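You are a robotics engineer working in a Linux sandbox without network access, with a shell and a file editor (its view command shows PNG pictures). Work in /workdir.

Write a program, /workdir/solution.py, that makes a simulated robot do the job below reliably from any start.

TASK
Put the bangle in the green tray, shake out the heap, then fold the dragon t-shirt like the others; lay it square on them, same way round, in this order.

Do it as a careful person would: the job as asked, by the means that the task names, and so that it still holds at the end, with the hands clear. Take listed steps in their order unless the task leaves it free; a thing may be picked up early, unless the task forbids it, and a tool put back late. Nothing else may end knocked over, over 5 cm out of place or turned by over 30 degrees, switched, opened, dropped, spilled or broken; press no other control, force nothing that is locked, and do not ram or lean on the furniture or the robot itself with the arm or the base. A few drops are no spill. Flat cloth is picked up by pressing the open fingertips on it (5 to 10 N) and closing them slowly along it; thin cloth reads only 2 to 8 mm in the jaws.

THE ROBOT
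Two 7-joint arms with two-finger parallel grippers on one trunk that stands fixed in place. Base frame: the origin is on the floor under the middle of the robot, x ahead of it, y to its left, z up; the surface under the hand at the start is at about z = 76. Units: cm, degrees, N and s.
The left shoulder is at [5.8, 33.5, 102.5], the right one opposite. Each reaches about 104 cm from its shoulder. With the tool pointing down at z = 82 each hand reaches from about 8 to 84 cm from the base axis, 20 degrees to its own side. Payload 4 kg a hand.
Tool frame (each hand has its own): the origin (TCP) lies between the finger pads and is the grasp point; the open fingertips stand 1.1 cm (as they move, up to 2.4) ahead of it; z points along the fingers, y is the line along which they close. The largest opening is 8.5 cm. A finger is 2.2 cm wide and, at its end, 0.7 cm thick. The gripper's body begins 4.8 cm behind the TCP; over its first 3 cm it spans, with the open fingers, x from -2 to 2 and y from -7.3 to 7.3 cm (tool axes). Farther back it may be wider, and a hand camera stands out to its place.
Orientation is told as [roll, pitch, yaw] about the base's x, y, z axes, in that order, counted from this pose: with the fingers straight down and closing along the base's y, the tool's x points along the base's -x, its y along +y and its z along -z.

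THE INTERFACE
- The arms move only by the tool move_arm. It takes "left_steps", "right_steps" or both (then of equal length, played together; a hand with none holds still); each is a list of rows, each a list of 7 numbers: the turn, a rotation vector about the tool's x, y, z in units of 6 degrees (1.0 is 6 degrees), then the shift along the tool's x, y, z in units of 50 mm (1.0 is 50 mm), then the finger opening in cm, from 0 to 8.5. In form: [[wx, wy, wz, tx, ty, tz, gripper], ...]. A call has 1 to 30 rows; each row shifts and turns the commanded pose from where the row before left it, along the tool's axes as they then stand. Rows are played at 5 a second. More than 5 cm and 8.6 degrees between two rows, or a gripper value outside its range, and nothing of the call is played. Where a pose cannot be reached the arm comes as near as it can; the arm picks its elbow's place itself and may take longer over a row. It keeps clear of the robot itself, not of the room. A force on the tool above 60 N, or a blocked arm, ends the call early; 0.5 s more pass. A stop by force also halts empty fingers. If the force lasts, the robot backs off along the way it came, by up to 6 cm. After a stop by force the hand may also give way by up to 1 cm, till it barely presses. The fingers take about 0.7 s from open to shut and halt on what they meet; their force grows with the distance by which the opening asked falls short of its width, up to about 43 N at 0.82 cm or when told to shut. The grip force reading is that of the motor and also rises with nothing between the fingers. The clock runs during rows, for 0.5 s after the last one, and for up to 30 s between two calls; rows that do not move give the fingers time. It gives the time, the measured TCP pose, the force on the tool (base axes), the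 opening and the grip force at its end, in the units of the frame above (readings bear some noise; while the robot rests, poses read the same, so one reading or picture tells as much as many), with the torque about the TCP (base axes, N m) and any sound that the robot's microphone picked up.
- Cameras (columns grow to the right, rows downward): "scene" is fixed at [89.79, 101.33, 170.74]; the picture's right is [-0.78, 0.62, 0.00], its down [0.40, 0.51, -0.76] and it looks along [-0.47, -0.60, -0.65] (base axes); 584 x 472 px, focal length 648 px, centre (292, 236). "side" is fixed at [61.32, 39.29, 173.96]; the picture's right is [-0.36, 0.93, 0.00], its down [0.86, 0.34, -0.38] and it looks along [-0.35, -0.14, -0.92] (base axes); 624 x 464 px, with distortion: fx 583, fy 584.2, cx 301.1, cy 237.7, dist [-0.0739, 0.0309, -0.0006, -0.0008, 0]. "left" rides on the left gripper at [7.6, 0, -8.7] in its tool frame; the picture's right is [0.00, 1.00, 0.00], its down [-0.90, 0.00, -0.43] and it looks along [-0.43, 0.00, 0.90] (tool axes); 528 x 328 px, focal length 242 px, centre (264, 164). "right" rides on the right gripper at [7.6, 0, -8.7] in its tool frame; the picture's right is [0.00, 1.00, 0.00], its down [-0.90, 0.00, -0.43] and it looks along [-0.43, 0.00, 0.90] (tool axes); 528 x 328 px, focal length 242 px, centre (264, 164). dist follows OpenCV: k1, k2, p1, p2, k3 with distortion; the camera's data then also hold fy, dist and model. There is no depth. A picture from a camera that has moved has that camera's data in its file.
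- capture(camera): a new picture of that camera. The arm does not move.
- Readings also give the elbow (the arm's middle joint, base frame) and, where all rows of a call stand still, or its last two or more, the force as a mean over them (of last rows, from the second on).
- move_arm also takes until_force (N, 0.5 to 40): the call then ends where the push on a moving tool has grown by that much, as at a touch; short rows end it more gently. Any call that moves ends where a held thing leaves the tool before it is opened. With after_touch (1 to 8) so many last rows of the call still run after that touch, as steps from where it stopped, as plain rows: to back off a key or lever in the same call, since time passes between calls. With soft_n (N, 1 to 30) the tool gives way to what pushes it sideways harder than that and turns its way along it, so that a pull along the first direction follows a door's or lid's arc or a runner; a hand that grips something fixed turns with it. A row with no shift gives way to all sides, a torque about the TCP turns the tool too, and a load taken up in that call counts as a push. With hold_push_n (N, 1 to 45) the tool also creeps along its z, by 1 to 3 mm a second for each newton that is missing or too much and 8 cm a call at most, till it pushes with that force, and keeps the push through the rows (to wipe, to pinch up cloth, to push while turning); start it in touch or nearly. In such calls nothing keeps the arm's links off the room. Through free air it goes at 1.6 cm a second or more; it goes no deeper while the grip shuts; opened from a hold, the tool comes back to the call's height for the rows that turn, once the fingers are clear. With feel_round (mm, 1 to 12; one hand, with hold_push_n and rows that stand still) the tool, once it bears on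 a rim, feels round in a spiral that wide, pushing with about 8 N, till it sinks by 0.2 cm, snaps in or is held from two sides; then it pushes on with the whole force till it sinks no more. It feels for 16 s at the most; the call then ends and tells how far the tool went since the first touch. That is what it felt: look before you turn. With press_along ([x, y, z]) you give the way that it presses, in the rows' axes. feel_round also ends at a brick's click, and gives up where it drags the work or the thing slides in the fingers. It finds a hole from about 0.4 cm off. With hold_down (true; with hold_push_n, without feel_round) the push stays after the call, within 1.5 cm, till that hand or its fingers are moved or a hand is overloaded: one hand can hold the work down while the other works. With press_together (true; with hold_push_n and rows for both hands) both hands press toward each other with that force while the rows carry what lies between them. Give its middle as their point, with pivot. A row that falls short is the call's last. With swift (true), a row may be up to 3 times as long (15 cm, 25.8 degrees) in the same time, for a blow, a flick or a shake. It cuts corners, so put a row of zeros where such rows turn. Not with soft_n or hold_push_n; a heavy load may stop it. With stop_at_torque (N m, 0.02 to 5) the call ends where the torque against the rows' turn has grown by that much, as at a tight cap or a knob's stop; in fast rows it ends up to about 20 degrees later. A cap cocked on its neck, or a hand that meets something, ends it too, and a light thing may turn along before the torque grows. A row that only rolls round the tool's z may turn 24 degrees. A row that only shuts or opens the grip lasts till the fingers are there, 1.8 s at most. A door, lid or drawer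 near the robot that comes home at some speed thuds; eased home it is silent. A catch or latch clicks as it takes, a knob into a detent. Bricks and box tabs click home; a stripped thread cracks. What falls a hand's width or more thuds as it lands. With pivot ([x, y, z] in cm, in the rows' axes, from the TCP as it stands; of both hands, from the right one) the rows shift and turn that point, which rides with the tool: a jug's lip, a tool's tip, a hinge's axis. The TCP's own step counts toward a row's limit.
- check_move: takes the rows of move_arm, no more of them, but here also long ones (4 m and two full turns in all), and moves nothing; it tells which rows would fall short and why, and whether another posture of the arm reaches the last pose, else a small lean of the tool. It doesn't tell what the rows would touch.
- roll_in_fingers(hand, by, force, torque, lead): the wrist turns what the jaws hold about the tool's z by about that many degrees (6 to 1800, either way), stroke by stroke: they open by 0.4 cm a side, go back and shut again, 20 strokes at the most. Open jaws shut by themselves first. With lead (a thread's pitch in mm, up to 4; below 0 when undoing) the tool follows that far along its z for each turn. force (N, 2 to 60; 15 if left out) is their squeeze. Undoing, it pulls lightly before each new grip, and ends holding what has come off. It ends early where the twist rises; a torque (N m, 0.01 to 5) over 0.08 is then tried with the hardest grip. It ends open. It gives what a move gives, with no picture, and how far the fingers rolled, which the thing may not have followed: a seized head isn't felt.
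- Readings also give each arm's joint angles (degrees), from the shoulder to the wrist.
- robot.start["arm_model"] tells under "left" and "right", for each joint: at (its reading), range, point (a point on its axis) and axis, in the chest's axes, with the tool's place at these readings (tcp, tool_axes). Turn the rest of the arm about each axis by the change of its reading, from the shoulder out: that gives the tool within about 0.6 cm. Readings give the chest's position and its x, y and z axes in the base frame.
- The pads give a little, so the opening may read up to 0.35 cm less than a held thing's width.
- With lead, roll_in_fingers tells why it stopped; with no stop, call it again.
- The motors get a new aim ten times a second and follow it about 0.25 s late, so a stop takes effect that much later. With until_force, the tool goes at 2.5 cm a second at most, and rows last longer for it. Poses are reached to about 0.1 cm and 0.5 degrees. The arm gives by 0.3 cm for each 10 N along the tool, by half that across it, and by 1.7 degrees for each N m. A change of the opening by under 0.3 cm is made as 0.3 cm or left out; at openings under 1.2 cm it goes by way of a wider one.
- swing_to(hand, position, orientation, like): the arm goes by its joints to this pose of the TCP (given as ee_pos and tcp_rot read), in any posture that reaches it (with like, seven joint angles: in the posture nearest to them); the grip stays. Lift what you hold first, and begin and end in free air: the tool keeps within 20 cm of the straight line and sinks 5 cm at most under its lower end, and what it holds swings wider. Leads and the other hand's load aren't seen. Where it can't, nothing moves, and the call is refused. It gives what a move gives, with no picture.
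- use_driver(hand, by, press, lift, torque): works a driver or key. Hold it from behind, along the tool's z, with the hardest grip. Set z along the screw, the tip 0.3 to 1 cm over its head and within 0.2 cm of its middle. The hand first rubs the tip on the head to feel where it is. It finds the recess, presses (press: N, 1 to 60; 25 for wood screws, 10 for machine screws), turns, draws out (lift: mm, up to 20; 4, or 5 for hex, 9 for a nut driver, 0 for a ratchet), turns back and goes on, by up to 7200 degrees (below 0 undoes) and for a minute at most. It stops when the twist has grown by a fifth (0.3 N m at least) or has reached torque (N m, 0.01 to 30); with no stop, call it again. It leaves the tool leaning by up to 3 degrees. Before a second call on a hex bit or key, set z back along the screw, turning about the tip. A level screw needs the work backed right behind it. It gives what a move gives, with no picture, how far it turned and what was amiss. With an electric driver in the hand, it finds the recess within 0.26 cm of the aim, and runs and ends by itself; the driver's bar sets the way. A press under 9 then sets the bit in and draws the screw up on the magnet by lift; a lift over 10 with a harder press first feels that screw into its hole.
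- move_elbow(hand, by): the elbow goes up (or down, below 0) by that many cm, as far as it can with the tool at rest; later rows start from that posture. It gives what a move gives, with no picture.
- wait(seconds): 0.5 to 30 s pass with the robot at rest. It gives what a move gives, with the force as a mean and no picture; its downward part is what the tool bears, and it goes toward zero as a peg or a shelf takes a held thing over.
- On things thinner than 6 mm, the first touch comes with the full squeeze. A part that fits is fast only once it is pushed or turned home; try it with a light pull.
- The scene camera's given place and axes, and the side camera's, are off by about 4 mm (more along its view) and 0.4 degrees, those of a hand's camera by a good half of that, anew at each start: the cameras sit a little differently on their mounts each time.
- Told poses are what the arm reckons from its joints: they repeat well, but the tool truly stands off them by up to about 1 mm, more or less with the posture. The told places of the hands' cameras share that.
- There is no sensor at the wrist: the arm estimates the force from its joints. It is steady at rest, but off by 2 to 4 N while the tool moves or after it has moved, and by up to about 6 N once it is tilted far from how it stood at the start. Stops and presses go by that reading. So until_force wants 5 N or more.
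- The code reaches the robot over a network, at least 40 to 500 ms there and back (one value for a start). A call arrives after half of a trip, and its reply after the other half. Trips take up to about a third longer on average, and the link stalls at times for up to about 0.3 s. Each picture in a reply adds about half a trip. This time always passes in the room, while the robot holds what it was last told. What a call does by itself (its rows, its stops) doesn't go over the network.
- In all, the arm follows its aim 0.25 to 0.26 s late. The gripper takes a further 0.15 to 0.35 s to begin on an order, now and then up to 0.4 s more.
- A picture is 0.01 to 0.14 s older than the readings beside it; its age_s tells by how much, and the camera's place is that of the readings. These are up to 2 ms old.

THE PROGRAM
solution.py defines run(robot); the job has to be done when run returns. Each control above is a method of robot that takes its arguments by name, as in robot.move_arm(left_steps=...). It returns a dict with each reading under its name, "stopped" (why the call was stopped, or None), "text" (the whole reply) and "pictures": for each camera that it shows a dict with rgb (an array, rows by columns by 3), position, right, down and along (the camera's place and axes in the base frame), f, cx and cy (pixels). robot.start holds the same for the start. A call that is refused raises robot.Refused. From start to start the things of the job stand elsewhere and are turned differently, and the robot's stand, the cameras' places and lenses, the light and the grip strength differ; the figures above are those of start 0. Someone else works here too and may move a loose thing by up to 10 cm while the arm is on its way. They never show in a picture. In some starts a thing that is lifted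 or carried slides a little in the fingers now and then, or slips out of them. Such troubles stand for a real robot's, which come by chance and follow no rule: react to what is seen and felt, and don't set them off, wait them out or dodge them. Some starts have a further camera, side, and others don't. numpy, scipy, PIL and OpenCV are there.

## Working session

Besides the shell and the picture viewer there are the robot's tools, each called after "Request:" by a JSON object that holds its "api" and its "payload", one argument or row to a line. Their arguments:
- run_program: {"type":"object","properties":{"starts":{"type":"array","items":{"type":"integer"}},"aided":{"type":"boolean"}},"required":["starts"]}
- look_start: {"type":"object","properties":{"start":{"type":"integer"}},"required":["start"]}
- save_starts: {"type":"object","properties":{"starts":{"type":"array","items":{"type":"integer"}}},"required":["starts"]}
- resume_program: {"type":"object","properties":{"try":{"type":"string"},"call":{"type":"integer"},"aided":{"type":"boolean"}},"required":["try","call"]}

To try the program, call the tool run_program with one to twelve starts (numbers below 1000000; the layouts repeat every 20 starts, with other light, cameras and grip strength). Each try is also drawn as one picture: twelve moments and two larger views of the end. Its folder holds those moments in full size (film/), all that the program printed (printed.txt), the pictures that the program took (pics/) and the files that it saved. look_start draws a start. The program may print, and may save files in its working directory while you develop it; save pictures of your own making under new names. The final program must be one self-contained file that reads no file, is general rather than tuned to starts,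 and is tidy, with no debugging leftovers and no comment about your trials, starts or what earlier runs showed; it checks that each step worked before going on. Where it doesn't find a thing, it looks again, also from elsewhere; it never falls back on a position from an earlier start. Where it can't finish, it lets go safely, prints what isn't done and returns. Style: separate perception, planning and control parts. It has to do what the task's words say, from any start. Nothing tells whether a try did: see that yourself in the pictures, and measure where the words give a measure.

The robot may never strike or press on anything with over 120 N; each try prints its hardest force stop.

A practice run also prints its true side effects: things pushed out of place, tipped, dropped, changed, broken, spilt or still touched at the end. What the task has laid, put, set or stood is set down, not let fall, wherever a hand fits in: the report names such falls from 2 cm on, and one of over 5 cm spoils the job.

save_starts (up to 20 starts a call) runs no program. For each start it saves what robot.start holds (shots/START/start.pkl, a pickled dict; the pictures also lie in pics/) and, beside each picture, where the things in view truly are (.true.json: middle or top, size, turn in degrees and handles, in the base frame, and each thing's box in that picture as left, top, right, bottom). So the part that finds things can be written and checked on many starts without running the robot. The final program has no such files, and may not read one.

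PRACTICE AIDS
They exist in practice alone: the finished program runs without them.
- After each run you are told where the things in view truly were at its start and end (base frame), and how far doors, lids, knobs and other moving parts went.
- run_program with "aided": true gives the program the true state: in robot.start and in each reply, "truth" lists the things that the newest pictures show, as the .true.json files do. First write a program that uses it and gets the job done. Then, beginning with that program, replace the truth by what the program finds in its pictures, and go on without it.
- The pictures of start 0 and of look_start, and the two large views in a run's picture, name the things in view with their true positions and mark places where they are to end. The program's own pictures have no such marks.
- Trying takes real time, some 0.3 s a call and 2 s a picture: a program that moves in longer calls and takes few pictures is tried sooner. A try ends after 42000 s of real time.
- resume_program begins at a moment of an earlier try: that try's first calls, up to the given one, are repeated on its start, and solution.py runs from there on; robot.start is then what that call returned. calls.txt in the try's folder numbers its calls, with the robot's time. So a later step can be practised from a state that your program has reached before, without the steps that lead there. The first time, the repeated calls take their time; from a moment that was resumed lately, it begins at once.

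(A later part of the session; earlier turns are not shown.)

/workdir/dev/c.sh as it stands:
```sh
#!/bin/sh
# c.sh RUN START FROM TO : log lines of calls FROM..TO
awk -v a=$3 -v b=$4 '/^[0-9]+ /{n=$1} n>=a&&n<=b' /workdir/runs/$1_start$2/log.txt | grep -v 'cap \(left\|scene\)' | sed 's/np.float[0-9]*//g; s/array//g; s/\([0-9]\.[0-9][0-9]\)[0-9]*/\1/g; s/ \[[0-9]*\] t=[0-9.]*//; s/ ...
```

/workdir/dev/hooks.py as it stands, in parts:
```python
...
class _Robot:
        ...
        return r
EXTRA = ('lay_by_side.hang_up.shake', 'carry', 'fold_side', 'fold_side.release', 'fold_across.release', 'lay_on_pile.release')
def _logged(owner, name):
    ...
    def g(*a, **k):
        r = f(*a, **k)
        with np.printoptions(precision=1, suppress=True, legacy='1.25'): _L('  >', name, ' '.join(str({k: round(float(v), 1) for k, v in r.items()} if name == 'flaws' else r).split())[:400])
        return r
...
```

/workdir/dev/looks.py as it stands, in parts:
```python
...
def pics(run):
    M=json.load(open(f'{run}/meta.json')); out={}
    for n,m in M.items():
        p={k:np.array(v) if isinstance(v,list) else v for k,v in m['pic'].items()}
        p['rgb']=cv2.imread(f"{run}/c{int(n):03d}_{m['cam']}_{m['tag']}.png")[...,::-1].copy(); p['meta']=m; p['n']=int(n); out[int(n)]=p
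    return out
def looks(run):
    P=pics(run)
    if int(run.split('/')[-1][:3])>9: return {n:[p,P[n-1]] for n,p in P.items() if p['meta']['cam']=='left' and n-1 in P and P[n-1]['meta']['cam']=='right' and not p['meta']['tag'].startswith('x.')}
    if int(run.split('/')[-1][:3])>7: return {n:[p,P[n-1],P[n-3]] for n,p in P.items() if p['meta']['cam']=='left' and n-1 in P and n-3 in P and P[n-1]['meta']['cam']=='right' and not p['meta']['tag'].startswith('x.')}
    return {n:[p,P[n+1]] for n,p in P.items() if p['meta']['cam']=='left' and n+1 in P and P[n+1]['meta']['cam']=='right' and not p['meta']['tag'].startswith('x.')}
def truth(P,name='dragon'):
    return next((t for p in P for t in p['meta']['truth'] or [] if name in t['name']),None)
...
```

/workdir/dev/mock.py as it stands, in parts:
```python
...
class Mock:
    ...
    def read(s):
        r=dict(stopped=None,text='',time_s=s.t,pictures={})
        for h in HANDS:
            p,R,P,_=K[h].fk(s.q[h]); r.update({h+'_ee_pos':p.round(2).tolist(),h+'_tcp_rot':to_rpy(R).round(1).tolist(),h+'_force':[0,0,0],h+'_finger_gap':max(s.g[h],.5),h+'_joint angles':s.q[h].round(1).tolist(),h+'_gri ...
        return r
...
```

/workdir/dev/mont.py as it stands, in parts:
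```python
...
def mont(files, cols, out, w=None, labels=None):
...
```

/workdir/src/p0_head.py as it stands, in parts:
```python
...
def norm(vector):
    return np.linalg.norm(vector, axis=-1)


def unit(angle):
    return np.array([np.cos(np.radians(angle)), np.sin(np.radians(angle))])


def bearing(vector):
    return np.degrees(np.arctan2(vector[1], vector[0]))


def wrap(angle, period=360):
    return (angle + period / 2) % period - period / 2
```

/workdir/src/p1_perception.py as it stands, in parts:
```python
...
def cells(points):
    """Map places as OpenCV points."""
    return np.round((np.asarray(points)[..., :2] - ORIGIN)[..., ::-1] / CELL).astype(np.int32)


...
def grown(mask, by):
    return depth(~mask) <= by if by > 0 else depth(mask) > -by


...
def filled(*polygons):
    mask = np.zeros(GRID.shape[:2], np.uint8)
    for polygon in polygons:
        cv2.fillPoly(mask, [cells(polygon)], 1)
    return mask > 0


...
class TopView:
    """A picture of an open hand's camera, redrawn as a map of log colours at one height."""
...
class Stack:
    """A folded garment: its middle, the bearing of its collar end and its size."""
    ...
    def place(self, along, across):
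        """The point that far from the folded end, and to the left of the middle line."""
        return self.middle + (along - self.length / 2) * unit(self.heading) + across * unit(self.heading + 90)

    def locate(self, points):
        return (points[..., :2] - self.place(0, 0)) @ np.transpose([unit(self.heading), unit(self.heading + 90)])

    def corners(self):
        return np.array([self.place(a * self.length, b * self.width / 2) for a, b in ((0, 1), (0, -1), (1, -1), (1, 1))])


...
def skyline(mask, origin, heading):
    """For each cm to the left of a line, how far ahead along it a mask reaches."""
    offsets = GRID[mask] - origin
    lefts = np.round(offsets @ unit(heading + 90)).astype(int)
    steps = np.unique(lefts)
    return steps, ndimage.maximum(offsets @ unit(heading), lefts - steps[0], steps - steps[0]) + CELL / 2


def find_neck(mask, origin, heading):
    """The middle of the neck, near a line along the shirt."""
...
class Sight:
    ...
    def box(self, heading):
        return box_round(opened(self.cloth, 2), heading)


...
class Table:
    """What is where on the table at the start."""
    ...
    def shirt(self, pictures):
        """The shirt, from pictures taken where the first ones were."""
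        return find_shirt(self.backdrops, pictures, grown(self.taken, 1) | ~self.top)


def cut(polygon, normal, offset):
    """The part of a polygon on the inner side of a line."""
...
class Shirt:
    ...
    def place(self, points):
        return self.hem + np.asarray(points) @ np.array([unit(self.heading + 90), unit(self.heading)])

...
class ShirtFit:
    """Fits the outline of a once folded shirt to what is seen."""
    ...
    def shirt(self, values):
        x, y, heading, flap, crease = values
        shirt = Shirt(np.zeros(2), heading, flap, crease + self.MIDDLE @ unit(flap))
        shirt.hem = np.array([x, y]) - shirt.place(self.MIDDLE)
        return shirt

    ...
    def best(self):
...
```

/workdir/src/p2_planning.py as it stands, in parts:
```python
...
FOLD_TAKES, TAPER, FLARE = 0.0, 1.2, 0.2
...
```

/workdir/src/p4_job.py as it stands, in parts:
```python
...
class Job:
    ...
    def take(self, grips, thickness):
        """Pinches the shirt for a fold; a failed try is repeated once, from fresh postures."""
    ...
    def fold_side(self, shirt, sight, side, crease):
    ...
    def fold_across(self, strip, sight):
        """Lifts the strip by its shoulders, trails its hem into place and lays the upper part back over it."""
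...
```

View /workdir/tmp/m.png

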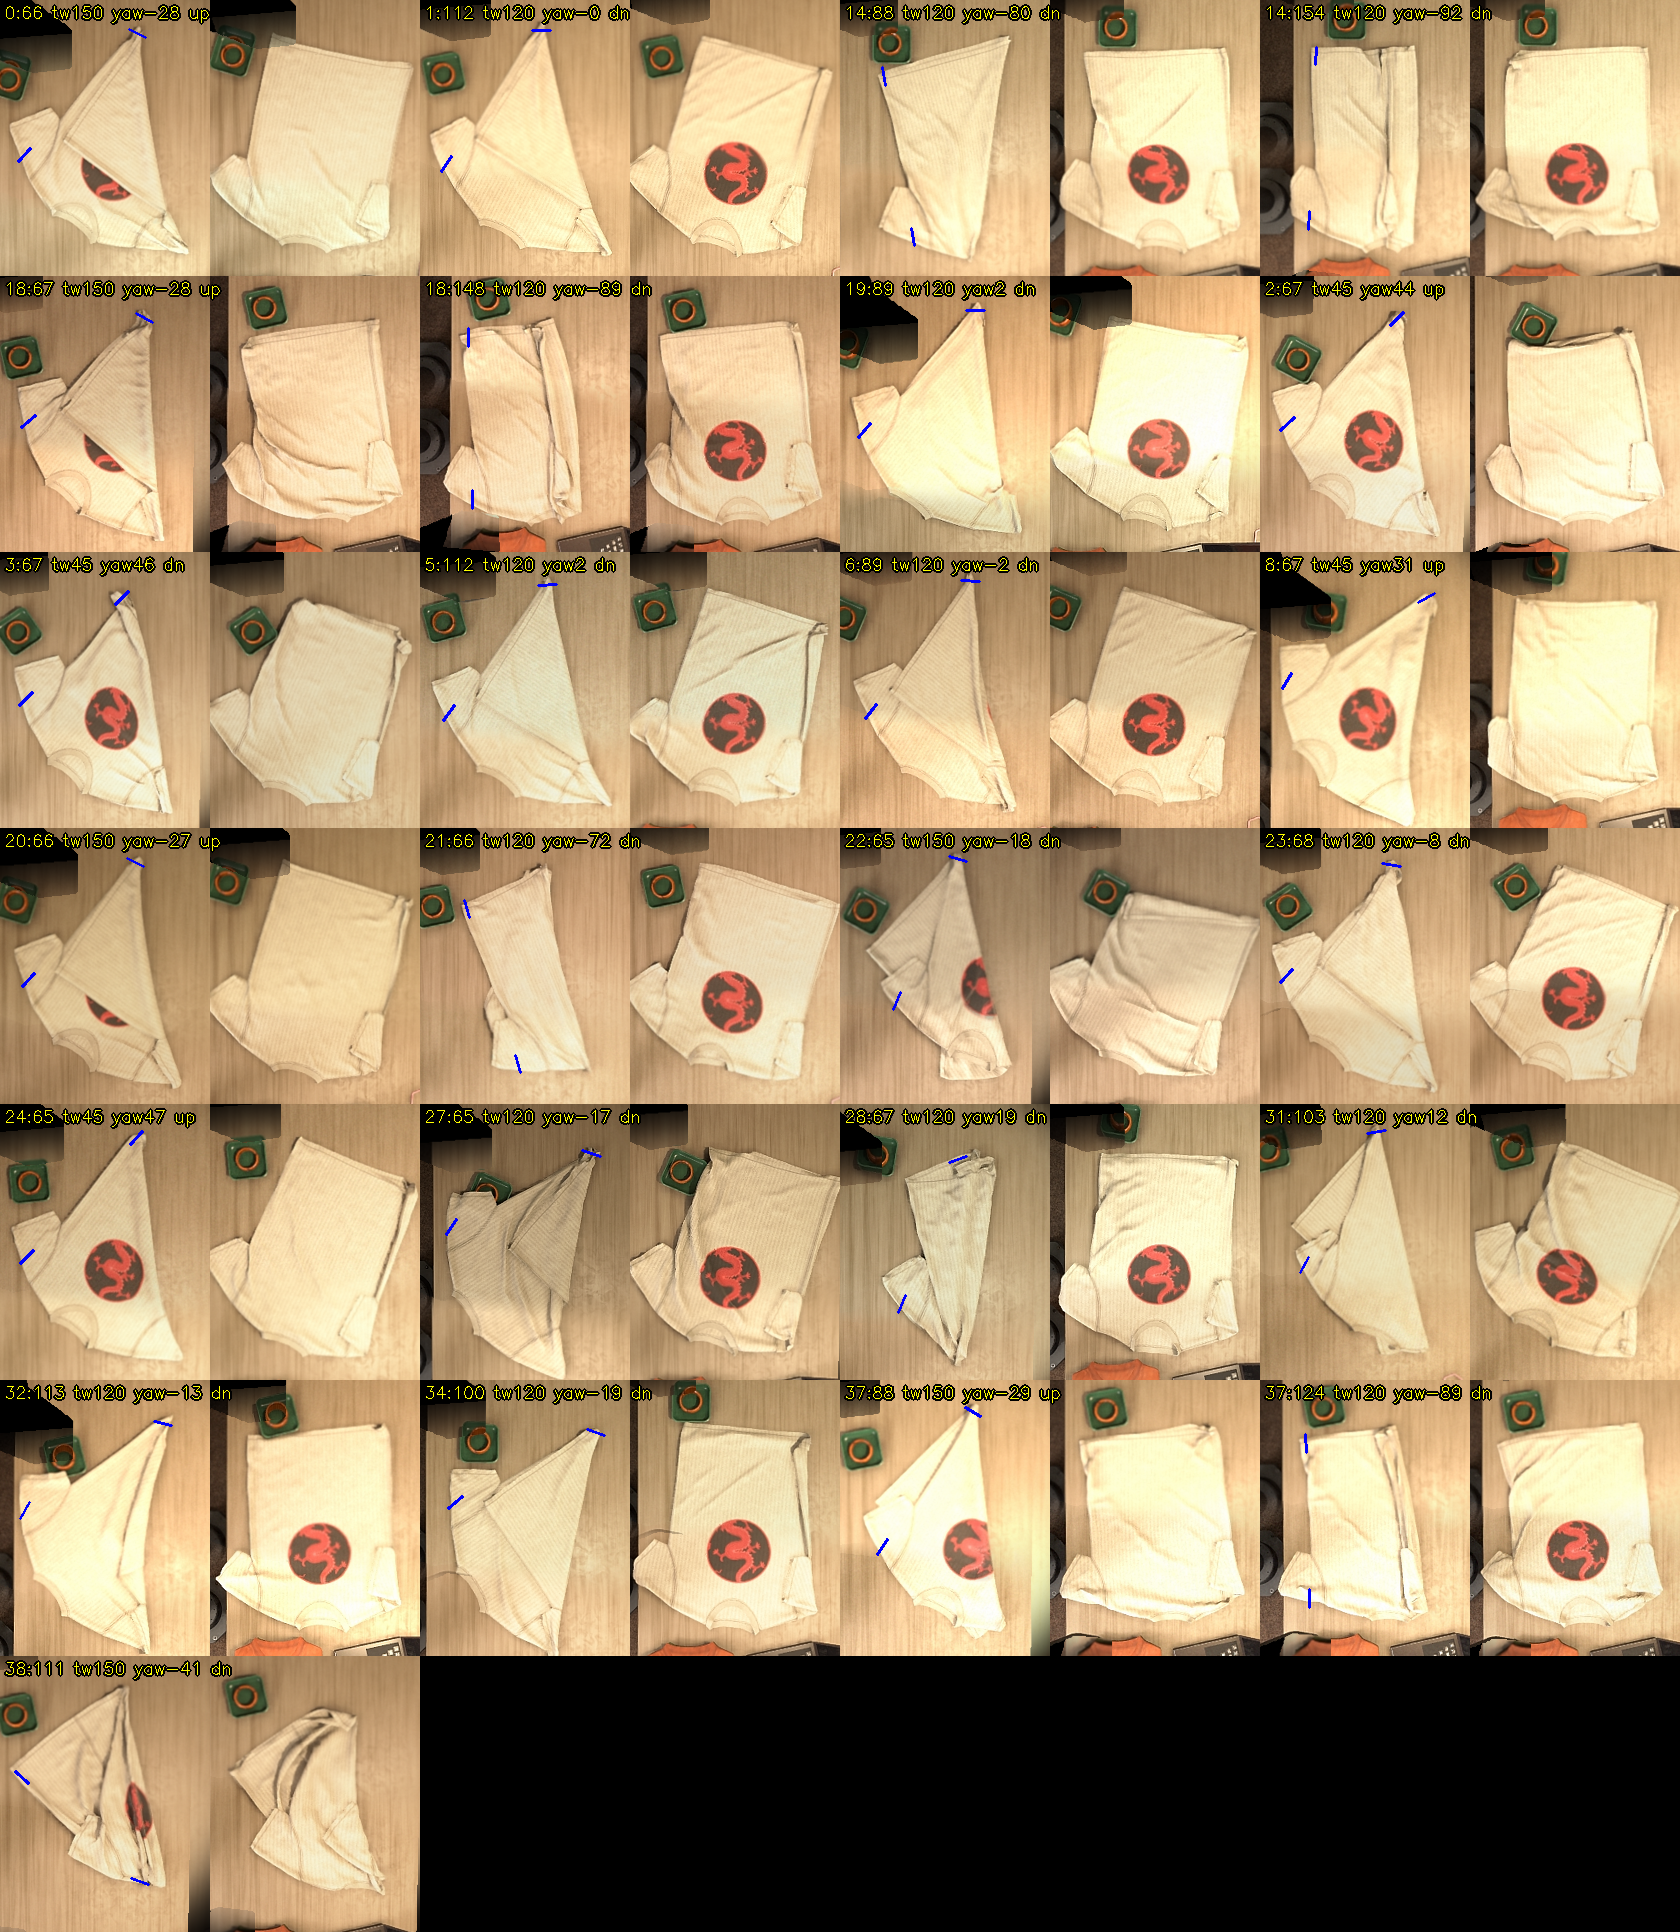

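```bash
cd /workdir/dev && cat t_plan.py | head -40; cat > w12.py <<'E'
"""world of a run: table, looks by tag"""
from gridv import *
import re,glob,pickle,os
np.set_printoptions(precision=1,suppress=True,linewidth=200)
def runs(run,only=()):
    for d in sorted(glob.glob(f'/workdir/runs/{run}_start*'),key=lambda d:int(d.split('start')[1])):
        s=d.split('start')[1]
        if not only or s in only: yield s,d
def table(d,L=None):
    L=L or looks(d); T=S.Table(L[min(L)]); A=list(pics(d).values())
    p=truth(A,'folded orange'); t=truth(A,'green tray')
    if p:
        pile=S.Stack(np.array(p['centre'][:2])-[0,.7],90+S.wrap(p['yaw'],90),36.5,28.3)
        tray=S.Stack(np.array(t['centre'][:2]),t['yaw'],13,13).corners()
        T.taken|=S.grown(S.filled(pile.corners(),tray),1); T.pile,T.tray=pile,tray
    return T
E
cat > t_strip.py <<'E'
from w12 import *
for s,d in runs(sys.argv[1],sys.argv[2:]):
    L=looks(d); ns=[n for n in L if L[n][0]['meta']['tag'].endswith('fold_side')]
    if len(ns)<2: continue
    T=table(d,L); P=L[ns[-1]]; g=T.shirt(P); t=truth(P); b=g.box(-100)
    far=S.skyline(g.cloth,b.place(0,0),b.heading+90); near=S.skyline(g.cloth,b.place(0,0),b.heading-90)
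    vs=np.array([4,12,20,28,36,44,52,60]); f=np.interp(-vs,*far); n=np.interp(vs,*near)
    print(s,'L%.1f'%b.length,'far',f,'near',n,'w',f+n,'neck',b.locate(np.array(t['neck'])))
E
python3 t_strip.py 012
```

```text
from looks import *
import os
from multiprocessing import Pool
def world(s):
    d=f'/workdir/runs/011_start{s}'
    if not os.path.exists(d):
        import mock; T,pile,b,tray=mock.world(s); return T,pile,tray,load(f'/workdir/runs/00{5+s//10}_start{s}','ref')
    L=looks(d); P=L[min(L)]; T=S.Table(P); A=pics(d)
    p=next(p for p in A.values() if 'measure_pile' in p['meta']['tag']); pile=S.find_pile(p,p['position'][:2])
    tray=next(t for t in (S.find_tray(p) for p in A.values()) if t is not None); T.taken|=S.grown(S.filled(pile.corners(),tray),1)
    return T,pile,tray,P
def one(s):
    T,pile,tray,P=world(s); R=S.Room(T,pile,tray); im=rgbmap(P); outline(im,R.bare>0,(255,255,0))
    f=R.for_line(); poly(im,f.place([(0,0),(0,-78)]),(0,0,0))
    f=R.for_spread(77); poly(im,f.place([(38,0),(12,-44),(-12,-44),(-38,0)]),(0,140,0))
    f=R.for_shirt(28.4); poly(im,f.place(S.OUTLINE),(255,0,0)); st=S.Stack(f.place((0,33.3)),f.heading,66.7,28.4)
    p=R.for_packet(st,pile); poly(im,p.corners(),(0,0,255)); return up(im)[:280,20:440]
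if __name__=='__main__':
    ss=[int(a) for a in sys.argv[1:]] or list(range(20)); mont(Pool(2).map(one,ss),5,'/workdir/tmp/m.png',330,ss)
20 L66.9 far [11.4 12.8 13.5 14.1 14.  13.9 13.8 13.5] near [12.6 12.5 12.7 13.1 13.5 13.2 14.1 13.7] w [24.  25.2 26.3 27.2 27.4 27.1 27.9 27.3] neck [65.8  0.7]
21 L67.8 far [11.7 12.5 12.6 13.2 13.5 13.6 13.8 13.6] near [12.5 12.7 13.2 13.5 13.4 13.1 13.7 13.9] w [24.2 25.2 25.7 26.7 26.9 26.7 27.4 27.4] neck [66.3 -0.1]
23 L67.2 far [11.4 12.5 13.3 13.6 13.7 13.8 13.8 13.8] near [12.3 13.  13.6 13.9 12.9 13.1 13.5 12.7] w [23.6 25.4 26.9 27.4 26.6 26.9 27.3 26.5] neck [65.9 -2. ]
24 L67.0 far [11.8 12.6 13.3 13.4 13.7 13.5 13.4 13.2] near [11.5 12.2 12.2 11.9 12.8 13.3 13.7 12.7] w [23.4 24.8 25.5 25.3 26.5 26.8 27.1 25.8] neck [66.6 -2.2]
27 L65.5 far [10.9 12.1 12.6 12.8 13.3 13.5 13.5 12.6] near [11.3 11.8 12.3 12.2 11.9 12.1 13.2 13.5] w [22.3 24.  24.9 25.  25.2 25.7 26.7 26.1] neck [65.7 -2.6]
28 L67.3 far [11.  12.  12.3 12.6 12.9 12.5 12.5 12.1] near [11.4 11.7 11.7 12.1 12.5 12.5 13.2 13.2] w [22.3 23.7 24.  24.7 25.3 25.  25.7 25.3] neck [67.  -3.2]
31 L66.0 far [10.9 12.  13.2 13.6 13.7 13.7 13.4 13.4] near [12.4 13.2 13.7 13.6 13.3 13.1 13.5 13.8] w [23.3 25.3 26.9 27.2 27.  26.8 26.9 27.2] neck [65.9 -0.6]
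32 L65.9 far [11.4 12.3 12.8 13.  13.3 12.8 12.4 11.6] near [11.4 12.1 12.9 13.  13.1 12.6 12.7 12.8] w [22.7 24.4 25.7 26.1 26.4 25.4 25.1 24.4] neck [64.9 -0.1]
34 L68.3 far [10.9 11.5 12.4 13.3 13.5 13.  12.9 12.2] near [12.5 12.6 12.7 12.8 12.3 12.4 13.1 13.2] w [23.4 24.1 25.1 26.1 25.7 25.4 26.1 25.4] neck [67.1 -1.3]
```

```bash
cd /workdir/dev && cat > t_box.py <<'E'
from w12 import *
first=1
for s,d in runs(sys.argv[1],sys.argv[2:]):
    A=pics(d); out=[]
    last=lambda f:next((truth([p]) for p in list(A.values())[::-1] if f(p['meta']['tag']) and truth([p])),None)
    for f in (lambda t:t=='fold_sides.fold_side',lambda t:t=='x.fold_across.release',lambda t:t=='stack_up'):
        t=last(f)
        if not t: continue
        if first and len(sys.argv)<3: print(t); print(truth(list(A.values()),'folded orange')); first=0
        c=np.array(t['corners'])[:,:2]; e=sorted([S.norm(c[1]-c[0]),S.norm(c[2]-c[1])]); out.append('%.1f x %.1f %s'%(*e,t.get('size')))
    print(s,*out,sep=' | ')
E
python3 t_box.py 012
```

```text
{'name': 'dragon t-shirt', 'centre': [67.3, 23.2, 76.8], 'corners': [[86.6, 55.3, 76.2], [64.9, 60.6, 77.3], [46.4, 0.1, 77.1], [70.1, -8.3, 77.0]], 'top_z': 79.7, 'own_corners': [[72.6, 57.9, 77.3], [78.9, 55.8, 77.9], [68.6, 1.2, 76.5], [65.0, 5.3, 79.4]], 'lies_open': 0.5, 'neck': [59.4, -5.4, 76.2]}
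{'name': 'folded orange t-shirt', 'centre': [39.8, -35.3, 78.9], 'size': [28.6, 37.2, 2.0], 'yaw': 1.0, 'tilt': 0, 'foot_top_z': [78.0, 79.9]}
20 | 22.3 x 63.3 None | 24.6 x 30.4 None | 27.4 x 30.2 None
21 | 23.3 x 63.9 None | 27.9 x 30.7 None | 24.4 x 32.5 None
22
23 | 23.1 x 63.5 None | 22.7 x 33.0 None | 24.4 x 33.4 None
24 | 23.0 x 63.7 None | 29.2 x 29.4 None | 29.2 x 31.7 None
27 | 20.6 x 62.1 None | 23.1 x 29.5 None | 25.7 x 31.8 None
28 | 21.3 x 65.0 None | 23.2 x 32.8 None | 24.2 x 31.8 None
31 | 20.5 x 65.0 None | 25.0 x 31.6 None | 24.4 x 31.7 None
32 | 21.8 x 65.9 None | 22.9 x 32.5 None | 28.1 x 30.0 None
34 | 21.6 x 65.6 None | 21.2 x 32.6 None | 27.5 x 28.8 None
37 | 32.1 x 62.9 None
38
```

```bash
cd /workdir/dev && cat > t_side.py <<'E'
from w12 import *
for s,d in runs(sys.argv[1],sys.argv[2:]):
    L=looks(d); ns=[n for n in L if L[n][0]['meta']['tag'].endswith('fold_side')]
    if len(ns)<2: continue
    T=table(d,L); ns=[max(n for n in L if n<ns[-2] and 'open_out' in L[n][0]['meta']['tag'])]+ns[-2:]; g=[T.shirt(L[n]) for n in ns]; t=[truth(L[n]) for n in ns]
    sh=S.ShirtFit(g[0]).best(); neck=S.find_neck(g[0].cloth,sh.hem,sh.heading); ax=S.bearing(neck-sh.hem); U=S.unit(ax+90)
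    u=lambda p:(np.array(p)[...,:2]-sh.hem)@U
    vs=np.array([5,30,57]); e=lambda m,side:np.interp(-side*vs,*S.skyline(m.cloth,sh.hem,ax+90*side))
    log=open(d+'/log.txt').read(); H=re.findall(r'fold_side(?:.take.pinch 5| \d+) l(\[.*?\]).* r(\[.*?\])',log); H=[[eval(a) for a in h] for h in H]; H=[h for h in H if h[0][2]<90][-4:]
    print(s,'neck',np.array([u(k['neck']) for k in t]),'hem',u(t[0]['own_corners'][:2]),'far',e(g[1],1),e(g[2],1),'near',e(g[2],-1),'holds',u(H).T.ravel())
E
python3 t_side.py 012
```

```text
20 neck [0.7 1.7 0.7] hem [-23.4  20.3] far [12.5 14.2 14.5] [11.5 13.7 13.7] near [12.9 13.3 14.1] holds [ 19.    5.  -21.7  -4.9  25.6   2.2 -32.5   4. ]
21 neck [0.  1.3 0.4] hem [-22.6  19.8] far [13.  14.1 14.7] [11.5 13.3 13.8] near [13.  13.4 13.4] holds [ 20.    3.5 -21.7  -4.9  25.    2.5 -32.5   4.8]
23 neck [-1.7 -0.3 -0.8] hem [-23.8  20.6] far [12.5 14.4 14.8] [11.  13.7 14.5] near [12.8 13.8 12.6] holds [ 20.2   3.3 -22.6  -3.5  22.7   5.3 -33.6   5.9]
24 neck [-1.   0.2 -1.1] hem [-23.1  15.9] far [12.6 14.6 15.3] [11.6 13.9 14.1] near [11.6 12.  12.3] holds [ 18.4   5.  -21.6  -4.6  24.6   3.3 -29.9   3.2]
27 neck [-2.7 -2.1 -2.3] hem [-21.1  20.2] far [13.  13.9 13.6] [11.5 13.4 13.5] near [10.7 11.7 13.2] holds [ 21.    0.9 -20.4  -3.7  23.    3.3 -30.5   3. ]
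28 neck [-2.4 -1.9 -2.9] hem [-23.2  20.4] far [11.5 13.2 13.6] [10.5 12.2 12.6] near [12.1 12.5 12.8] holds [ 21.1   1.6 -21.7  -3.8  22.4   2.3 -29.1   1.4]
31 neck [-1.1  0.4 -0.2] hem [-23.8  16.9] far [12.7 14.5 14.7] [11.8 14.3 13.8] near [11.5 13.1 13.4] holds [ 18.1   5.8 -21.2  -3.8  23.6   4.4 -33.4   6.4]
32 neck [-1.4 -1.1 -1.8] hem [-22.1  20.7] far [11.9 12.5 10.6] [10.6 11.8 10.3] near [12.2 14.3 14.2] holds [ 22.    1.  -21.1  -1.9  22.2   2.5 -29.1  -1.1]
34 neck [-0.7 -0.1 -1.3] hem [-23.5  20.8] far [10.2 13.3 13. ] [ 8.9 12.3 12.3] near [14.1 13.7 13.7] holds [ 21.5   2.2 -22.2  -5.8  22.8   2.5 -30.    1.3]
```

```bash
cd /workdir && python3 - <<'E'
import re,collections
for s in (20,23):
    T=collections.OrderedDict(); w0=0
    for l in open(f'runs/012_start{s}/log.txt'):
        m=re.match(r'(\d+) \[(\d+)\] t=([\d.]+) \+(\S+) (\S+) (\d*)',l)
        if m:
            if 'take_off' in m[5]: break
            k=m[5].split('.')[-1]+(m[6] if m[5].endswith('pinch') and m[6] in '45' else ''); a=T.setdefault(k,[0,0,0]); a[0]+=1; a[1]+=float(m[4]); a[2]+=int(m[2])-w0; w0=int(m[2])
    print(s,w0,*['%s n%d %.0fs %dr;'%(k,*a) for k,a in T.items() if a[2]>40])
E
dev/c.sh 012 34 1 36 | cut -c1-150 | grep -v ' cap '; dev/c.sh 012 27 123 126 | cut -c1-250; dev/c.sh 012 31 56 64 | cut -c1-170
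```

```text
20 4645 set_fingers n2 8s 177r; release n9 27s 617r; open_out n5 18s 45r; draw_out n4 19s 419r; shake n4 14s 273r; pinch4 n8 14s 114r; pinch5 n7 60s 1455r; pinch n6 37s 77r; hang_up n4 12s 209r; stretch n2 8s 118r; spread n1 5s 82r; lay_by_side n1 7s 151r; fold_side n4 17s 186r; carry n3 18s 550r; uncross n2 9s 41r;
23 4926 set_fingers n2 5s 76r; release n10 28s 708r; open_out n6 20s 65r; draw_out n4 18s 428r; shake n5 17s 310r; pinch4 n9 14s 133r; pinch5 n8 61s 1407r; pinch n7 40s 85r; hang_up n6 16s 290r; stretch n3 11s 176r; spread n1 6s 96r; lay_by_side n2 13s 270r; fold_side n4 16s 222r; carry n3 17s 514r;
1 +9.2 put_bangle_away.swing  l[40.2,43.1,110.1] F[0,0,0] g8.53 r[52.8,-7.1,133.8] F[0,0,-1] g8.53 
2 +9.4 put_bangle_away.swing  l[56.7,36.0,136.8] F[1,0,0] g8.53 r[52.8,-7.1,133.8] F[1,-1,-1] g8.53 
3 +2.6 put_bangle_away.search 7 l[28.9,42.1,128.9] F[1,-1,-2] g8.53 r[52.8,-7.1,133.8] F[-1,-1,-1] g8.53 
5 +2.8 put_bangle_away.search 1 l[28.9,42.0,129.0] F[1,-1,-1] g8.53 r[52.8,-7.1,133.8] F[-1,-1,-1] g8.53 
  > find_bangle [57.9 30.1]
7 +3.7 put_bangle_away.search 10 l[57.8,30.2,90.3] F[1,-1,2] g8.53 r[52.8,-7.1,133.8] F[-1,0,-1] g8.53 
  > find_bangle [57.8 29.9]
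9 +3.3 put_bangle_away.carry_bangle 4 l[58.0,33.2,83.4] F[1,0,2] g3.59 r[52.8,-7.1,133.8] F[0,0,-1] g8.53 
10 +2.9 put_bangle_away.carry_bangle 3 l[57.8,33.2,78.7] F[1,0,0] g3.59 r[52.8,-7.1,133.8] F[0,0,-1] g8.53 
11 +1.8 put_bangle_away.carry_bangle.set_fingers 1 l[57.8,33.2,78.8] F[1,0,0] g0.67 r[52.8,-7.1,133.8] F[0,0,-1] g8.53 
12 +1.6 put_bangle_away.carry_bangle 3 l[57.9,33.3,82.6] F[0,-1,-2] g0.0 r[52.8,-7.1,133.8] F[0,0,0] g8.53 stopped in row 3 (left hand): the held thin
  ! Mishap stopped in row 3 (left hand): the held thing left the tool; the commanded pose is now the measured one
13 +2.0 put_bangle_away.release 3 l[57.9,33.3,88.7] F[0,0,-1] g1.99 r[52.8,-7.1,133.8] F[0,1,0] g8.53 
14 +2.0 put_bangle_away 4 l[57.9,33.3,96.7] F[1,-3,-1] g1.99 r[52.8,-7.1,133.8] F[0,1,0] g8.53 
15 +2.8 put_bangle_away.search 9 l[28.9,42.0,128.8] F[0,-2,-2] g8.48 r[52.8,-7.1,133.8] F[0,0,0] g8.53 
17 +2.0 put_bangle_away.search 1 l[28.9,42.0,128.9] F[1,-2,-1] g8.48 r[52.8,-7.1,133.8] F[0,0,0] g8.53 
  > find_bangle [57.6 30.7]
19 +3.8 put_bangle_away.search 10 l[57.5,30.5,90.4] F[0,-2,0] g8.48 r[52.8,-7.1,133.8] F[0,0,-1] g8.53 
  > find_bangle [57.5 30.5]
21 +3.1 put_bangle_away.carry_bangle 4 l[57.4,33.9,83.4] F[1,-2,0] g3.63 r[52.8,-7.1,133.8] F[-1,0,0] g8.53 
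22 +2.9 put_bangle_away.carry_bangle 3 l[57.5,33.9,78.8] F[0,-2,0] g3.63 r[52.8,-7.1,133.8] F[-1,0,0] g8.53 
23 +1.7 put_bangle_away.carry_bangle.set_fingers 1 l[57.5,33.9,78.8] F[0,-1,0] g0.67 r[52.8,-7.1,133.8] F[-1,0,0] g8.53 
24 +1.7 put_bangle_away.carry_bangle 3 l[57.5,33.8,82.6] F[2,0,1] g0.63 r[52.8,-7.1,133.8] F[-1,0,0] g8.53 
  > follow_tray [[49. 62.7] [49. 50.3] [61.3 50.3] [61.3 62.7]]
26 +3.9 put_bangle_away.carry_bangle 10 l[54.5,59.8,82.6] F[1,-2,0] g0.63 r[52.8,-7.1,133.8] F[0,0,0] g8.53 
  > follow_tray [[48.8 62.5] [48.8 50.2] [61.2 50.2] [61.2 62.5]]
28 +3.3 put_bangle_away.carry_bangle 3 l[55.0,59.7,79.4] F[0,0,0] g0.63 r[52.8,-7.1,133.8] F[-1,1,0] g8.53 
29 +2.0 put_bangle_away.carry_bangle.release 3 l[55.0,59.7,85.4] F[1,-2,0] g1.81 r[52.8,-7.1,133.8] F[0,1,0] g8.53 
30 +1.9 put_bangle_away 4 l[55.1,59.7,93.4] F[2,-2,0] g1.81 r[52.8,-7.1,133.8] F[0,0,0] g8.53 
31 +2.8 put_bangle_away.search 9 l[29.0,42.1,129.0] F[0,1,-1] g8.53 r[52.8,-7.1,133.8] F[0,0,-1] g8.53 
33 +2.1 put_bangle_away.search 2 l[28.9,41.9,128.9] F[0,-2,0] g8.53 r[52.8,-7.1,133.8] F[0,-1,-1] g8.53 
  > find_bangle [55.2 57.5]
35 +3.7 put_bangle_away.search 10 l[55.2,57.5,90.4] F[0,0,0] g8.53 r[52.8,-7.1,133.8] F[0,0,-1] g8.53 
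  > find_bangle [54.5 57.3]
123 cap right open_out ([[67.4,64.0,76.2],[102.2,48.3,77.6],[84.5,-3.9,76.7],[41.6,21.7,76.1]],0.87)
  > best Shirt(hem=([90.3,57.2]),heading=249.85,flap=353.17,crease=17.26,misfit=0.03,face_up=False)
  > side_holds ({'left': Pose(point=([68.,63.,76.]),yaw=-83.42,lean=([ 0.,-0.])),'right': Pose(point=([46.3,13. ,76. ]),yaw=66.57,lean=([0.,0.]))},120)
  > best_frame Shirt(hem=([84.,57.]),heading=-107
125 +6.4 lay_by_side.hang_up.pinch 11 l[68.0,63.2,85.4] F[0,1,1] g4.47 r[46.4,13.1,85.4] F[1,-1,2] g4.53 
126 +1.4 lay_by_side.hang_up.pinch 4 l[68.0,63.0,78.4] F[-2,0,6] g4.47 r[46.3,13.1,78.4] F[0,-1,5] g4.56 
56 +4.1 spread.hang_up.pinch 11 l[68.9,61.7,85.4] F[1,1,0] g4.54 r[42.2,0.8,85.3] F[0,1,1] g4.54 
57 +1.7 spread.hang_up.pinch 4 l[68.7,61.7,78.3] F[-1,1,3] g4.57 r[42.3,1.1,78.5] F[-1,0,8] g4.64 
58 +7.5 spread.hang_up.pinch 5 l[68.8,61.6,78.5] F[0,0,7] g0.5 r[42.4,1.1,78.7] F[-2,1,11] g0.43 
59 +3.5 spread.hang_up 14 l[25.1,48.0,134.0] F[-1,0,-2] g0.47 r[35.4,-8.6,133.7] F[2,2,-2] g0.32 
60 +5.0 spread.hang_up.stretch 21 l[23.3,58.0,134.0] F[0,0,-3] g0.47 r[37.2,-18.6,133.6] F[2,2,0] g0.14 stopped in row 21 (right hand): the held thing left the tool; the 
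61 +1.3 spread.hang_up 3 l[23.6,56.8,134.2] F[-1,1,-2] g0.47 r[36.6,-18.1,134.3] F[2,0,-1] g0.0 
62 +3.2 spread.hang_up.shake 12 l[23.6,56.8,134.2] F[-1,0,-2] g0.47 r[36.6,-18.2,134.2] F[0,0,-1] g0.0 
  ! Mishap the cloth slipped out
  > best_frame Shirt(hem=([76.,23.]),heading=0
63 +5.5 put_down 23 l[61.2,38.2,81.6] F[1,0,3] g0.47 r[45.8,-33.4,118.5] F[0,1,0] g0.0 
64 +2.1 put_down.release 3 l[61.1,38.1,87.4] F[1,0,-1] g3.49 r[45.6,-33.4,124.4] F[0,1,-1] g3.49 
```

```bash
cd /workdir/dev && cat > t_cross.py <<'E'
from w12 import *
def frames(d):
    log=open(d+'/log.txt').read()
    for m in re.finditer(r'best_frame Shirt\(hem=array\(\[(.*?)\]\), heading=(\d+).*\n(\d+) .*fold_across.take.pinch',log):
        o=np.array(eval(m[1])); hd=int(m[2]); yield int(m[3]),S.Stack(o+18.25*S.unit(hd),hd,36.5,28.3)
if __name__=='__main__':
  for s,d in runs(sys.argv[1],sys.argv[2:]):
    A=pics(d); last=None; tr=[]
    for n,p in A.items():
        t=truth([p],'green tray')
        if t and (last is None or S.norm(np.subtract(t['centre'],last))>.3): last=t['centre']; tr.append((n,last[:2]))
    if len(tr)>1: print(s,'TRAY',tr)
    for n0,F in frames(d):
        get=lambda tag:[truth([p]) for n,p in A.items() if n0<n<n0+45 and p['meta']['tag'].endswith(tag) and truth([p])]
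        a,b=get('fold_across.release')[-1],get('lay_on_pile.release')[-1]; loc=lambda q:F.locate(np.array(q))
        print(s,F.heading,'hem',*loc(a['own_corners'][:2]),'neck',loc(a['neck']),'| pile: neck-hem',np.array(b['neck'])-np.mean(b['own_corners'][:2],0),'top',b['top_z'])
E
python3 t_cross.py 012
```

```text
20 84 hem [30.4 -2.1] [30.3 -6.3] neck [33.8 -1.6] | pile: neck-hem [-2.8  3.1 -1. ] top 83.4
21 86 hem [31.9  0.2] [30.9 -4.5] neck [34.3 -0. ] | pile: neck-hem [ 0.2  9.6 -0.7] top 85.7
23 84 hem [29.5 -2.2] [27.6 -5.5] neck [36.2  1.2] | pile: neck-hem [-5.6  7.6 -1. ] top 83.8
24 84 hem [30.5 -4.3] [27.7 -9.8] neck [30.   0.9] | pile: neck-hem [-9.3  5.6 -0.4] top 84.0
27 86 hem [29.6 -1. ] [29.2 -1.8] neck [33.1  1.3] | pile: neck-hem [-2.7  5.2 -1. ] top 84.7
28 88 hem [29.9  0.7] [29.5 -2.4] neck [37.   4.4] | pile: neck-hem [-5.   5.8 -3.7] top 83.6
31 82 hem [29.4 -1.2] [27.4 -9.5] neck [33. -0.] | pile: neck-hem [-6.3  7.4 -1.6] top 84.3
32 88 hem [32.5 -0.3] [32.7 -1.7] neck [36.3 -0.8] | pile: neck-hem [-1.   4.1 -0.7] top 84.3
34 TRAY [(8, [55.2, 55.8]), (36, [55.2, 56.1]), (135, [57.4, 55.9])]
34 92 hem [32.  -0.3] [28.7 -1.7] neck [29.5 -0.3] | pile: neck-hem [-3.   5.9 -0.7] top 84.1
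```

```bash
cd /workdir
cd dev && cat > t_pale.py <<'E'
from w12 import *
from t_cross import frames
def cases():
    for run in sys.argv[1:]:
        for s,d in runs(run):
            A=pics(d); t=truth(list(A.values()),'folded orange')
            for n0,F in frames(d):
                p=next(p for n,p in A.items() if n>n0 and p['meta']['cam']=='right'); yield s,p,F,76.8
            for n,p in A.items():
                if p['meta']['cam']=='right' and p['meta']['tag']=='stack_up' and p['position'][1]<-20: yield s,p,S.Stack(np.array(t['centre'][:2])-[0,1],90+S.wrap(t['yaw'],90),35.7,27.8),81.3
if __name__=='__main__':
  ims=[];lab=[]
  for s,p,F,z in cases():
    v=S.TopView(p,z); q=np.abs(F.locate(S.GRID)-[F.length/2,0]); out=(q-[F.length/2,F.width/2]).max(-1)
    ring=v.seen&(out>4)&(out<12)&(np.abs(v.redness)<.08); ring&=v.light>np.percentile(v.light[ring],70)-.25
    ins=v.seen&(out<-4); ins&=v.colour[...,2]>=np.percentile(v.colour[ins,2],60)
    w,c=np.median(v.colour[ring],0),np.median(v.colour[ins],0); print(s,z,np.exp(w).round()-8,np.exp(c).round()-8,(100*(c-w)).round())
    f1=(v.colour[...,2]-w[2])/(c[2]-w[2]); k=np.array([-1,0,1]); f2=(v.colour-w)@k/((c-w)@k)
    i,j=S.cells(F.middle)[::-1]; cut=lambda a:up(np.pad(a,((80,80),(80,80),(0,0)))[i+5:i+155,j:j+160])
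    g=lambda f:np.dstack([np.clip(f*170+50,0,255).astype(np.uint8)*v.seen]*3)
    ims.append(np.hstack([cut((np.exp(v.colour)-8).clip(0,255).astype(np.uint8)[...,::-1]),cut(g(f1)),cut(g(f2))])); lab.append(s)
  mont(ims,4,'/workdir/tmp/m.png',450,lab)
E
python3 t_pale.py 012
```

```text
20 76.8 [159. 124.  84.] [197. 163. 121.] [20. 26. 33.]
20 81.3 [188. 151. 110.] [245. 221. 181.] [26. 36. 47.]
21 76.8 [199. 161. 117.] [243. 213. 166.] [19. 27. 33.]
21 81.3 [212. 180. 141.] [251. 245. 215.] [16. 30. 40.]
23 76.8 [186. 145. 101.] [223. 187. 140.] [17. 24. 30.]
23 81.3 [219. 174. 128.] [250. 240. 210.] [13. 31. 47.]
24 76.8 [189. 153. 108.] [235. 208. 160.] [21. 30. 37.]
24 81.3 [207. 170. 125.] [246. 234. 196.] [17. 31. 43.]
27 76.8 [166. 134.  94.] [203. 174. 132.] [20. 25. 32.]
27 81.3 [214. 177. 132.] [255. 253. 213.] [17. 34. 46.]
28 76.8 [179. 146. 105.] [230. 205. 161.] [24. 32. 41.]
28 81.3 [179. 147. 110.] [236. 224. 192.] [27. 40. 53.]
31 76.8 [190. 152. 104.] [221. 187. 138.] [14. 20. 27.]
31 81.3 [227. 187. 138.] [254. 252. 208.] [11. 29. 39.]
32 76.8 [219. 174. 121.] [254. 236. 182.] [14. 30. 39.]
32 81.3 [234. 189. 136.] [254. 254. 234.] [ 8. 29. 52.]
34 76.8 [203. 161. 114.] [249. 217. 165.] [20. 28. 35.]
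34 81.3 [211. 172. 128.] [245. 237. 206.] [14. 31. 45.]
```

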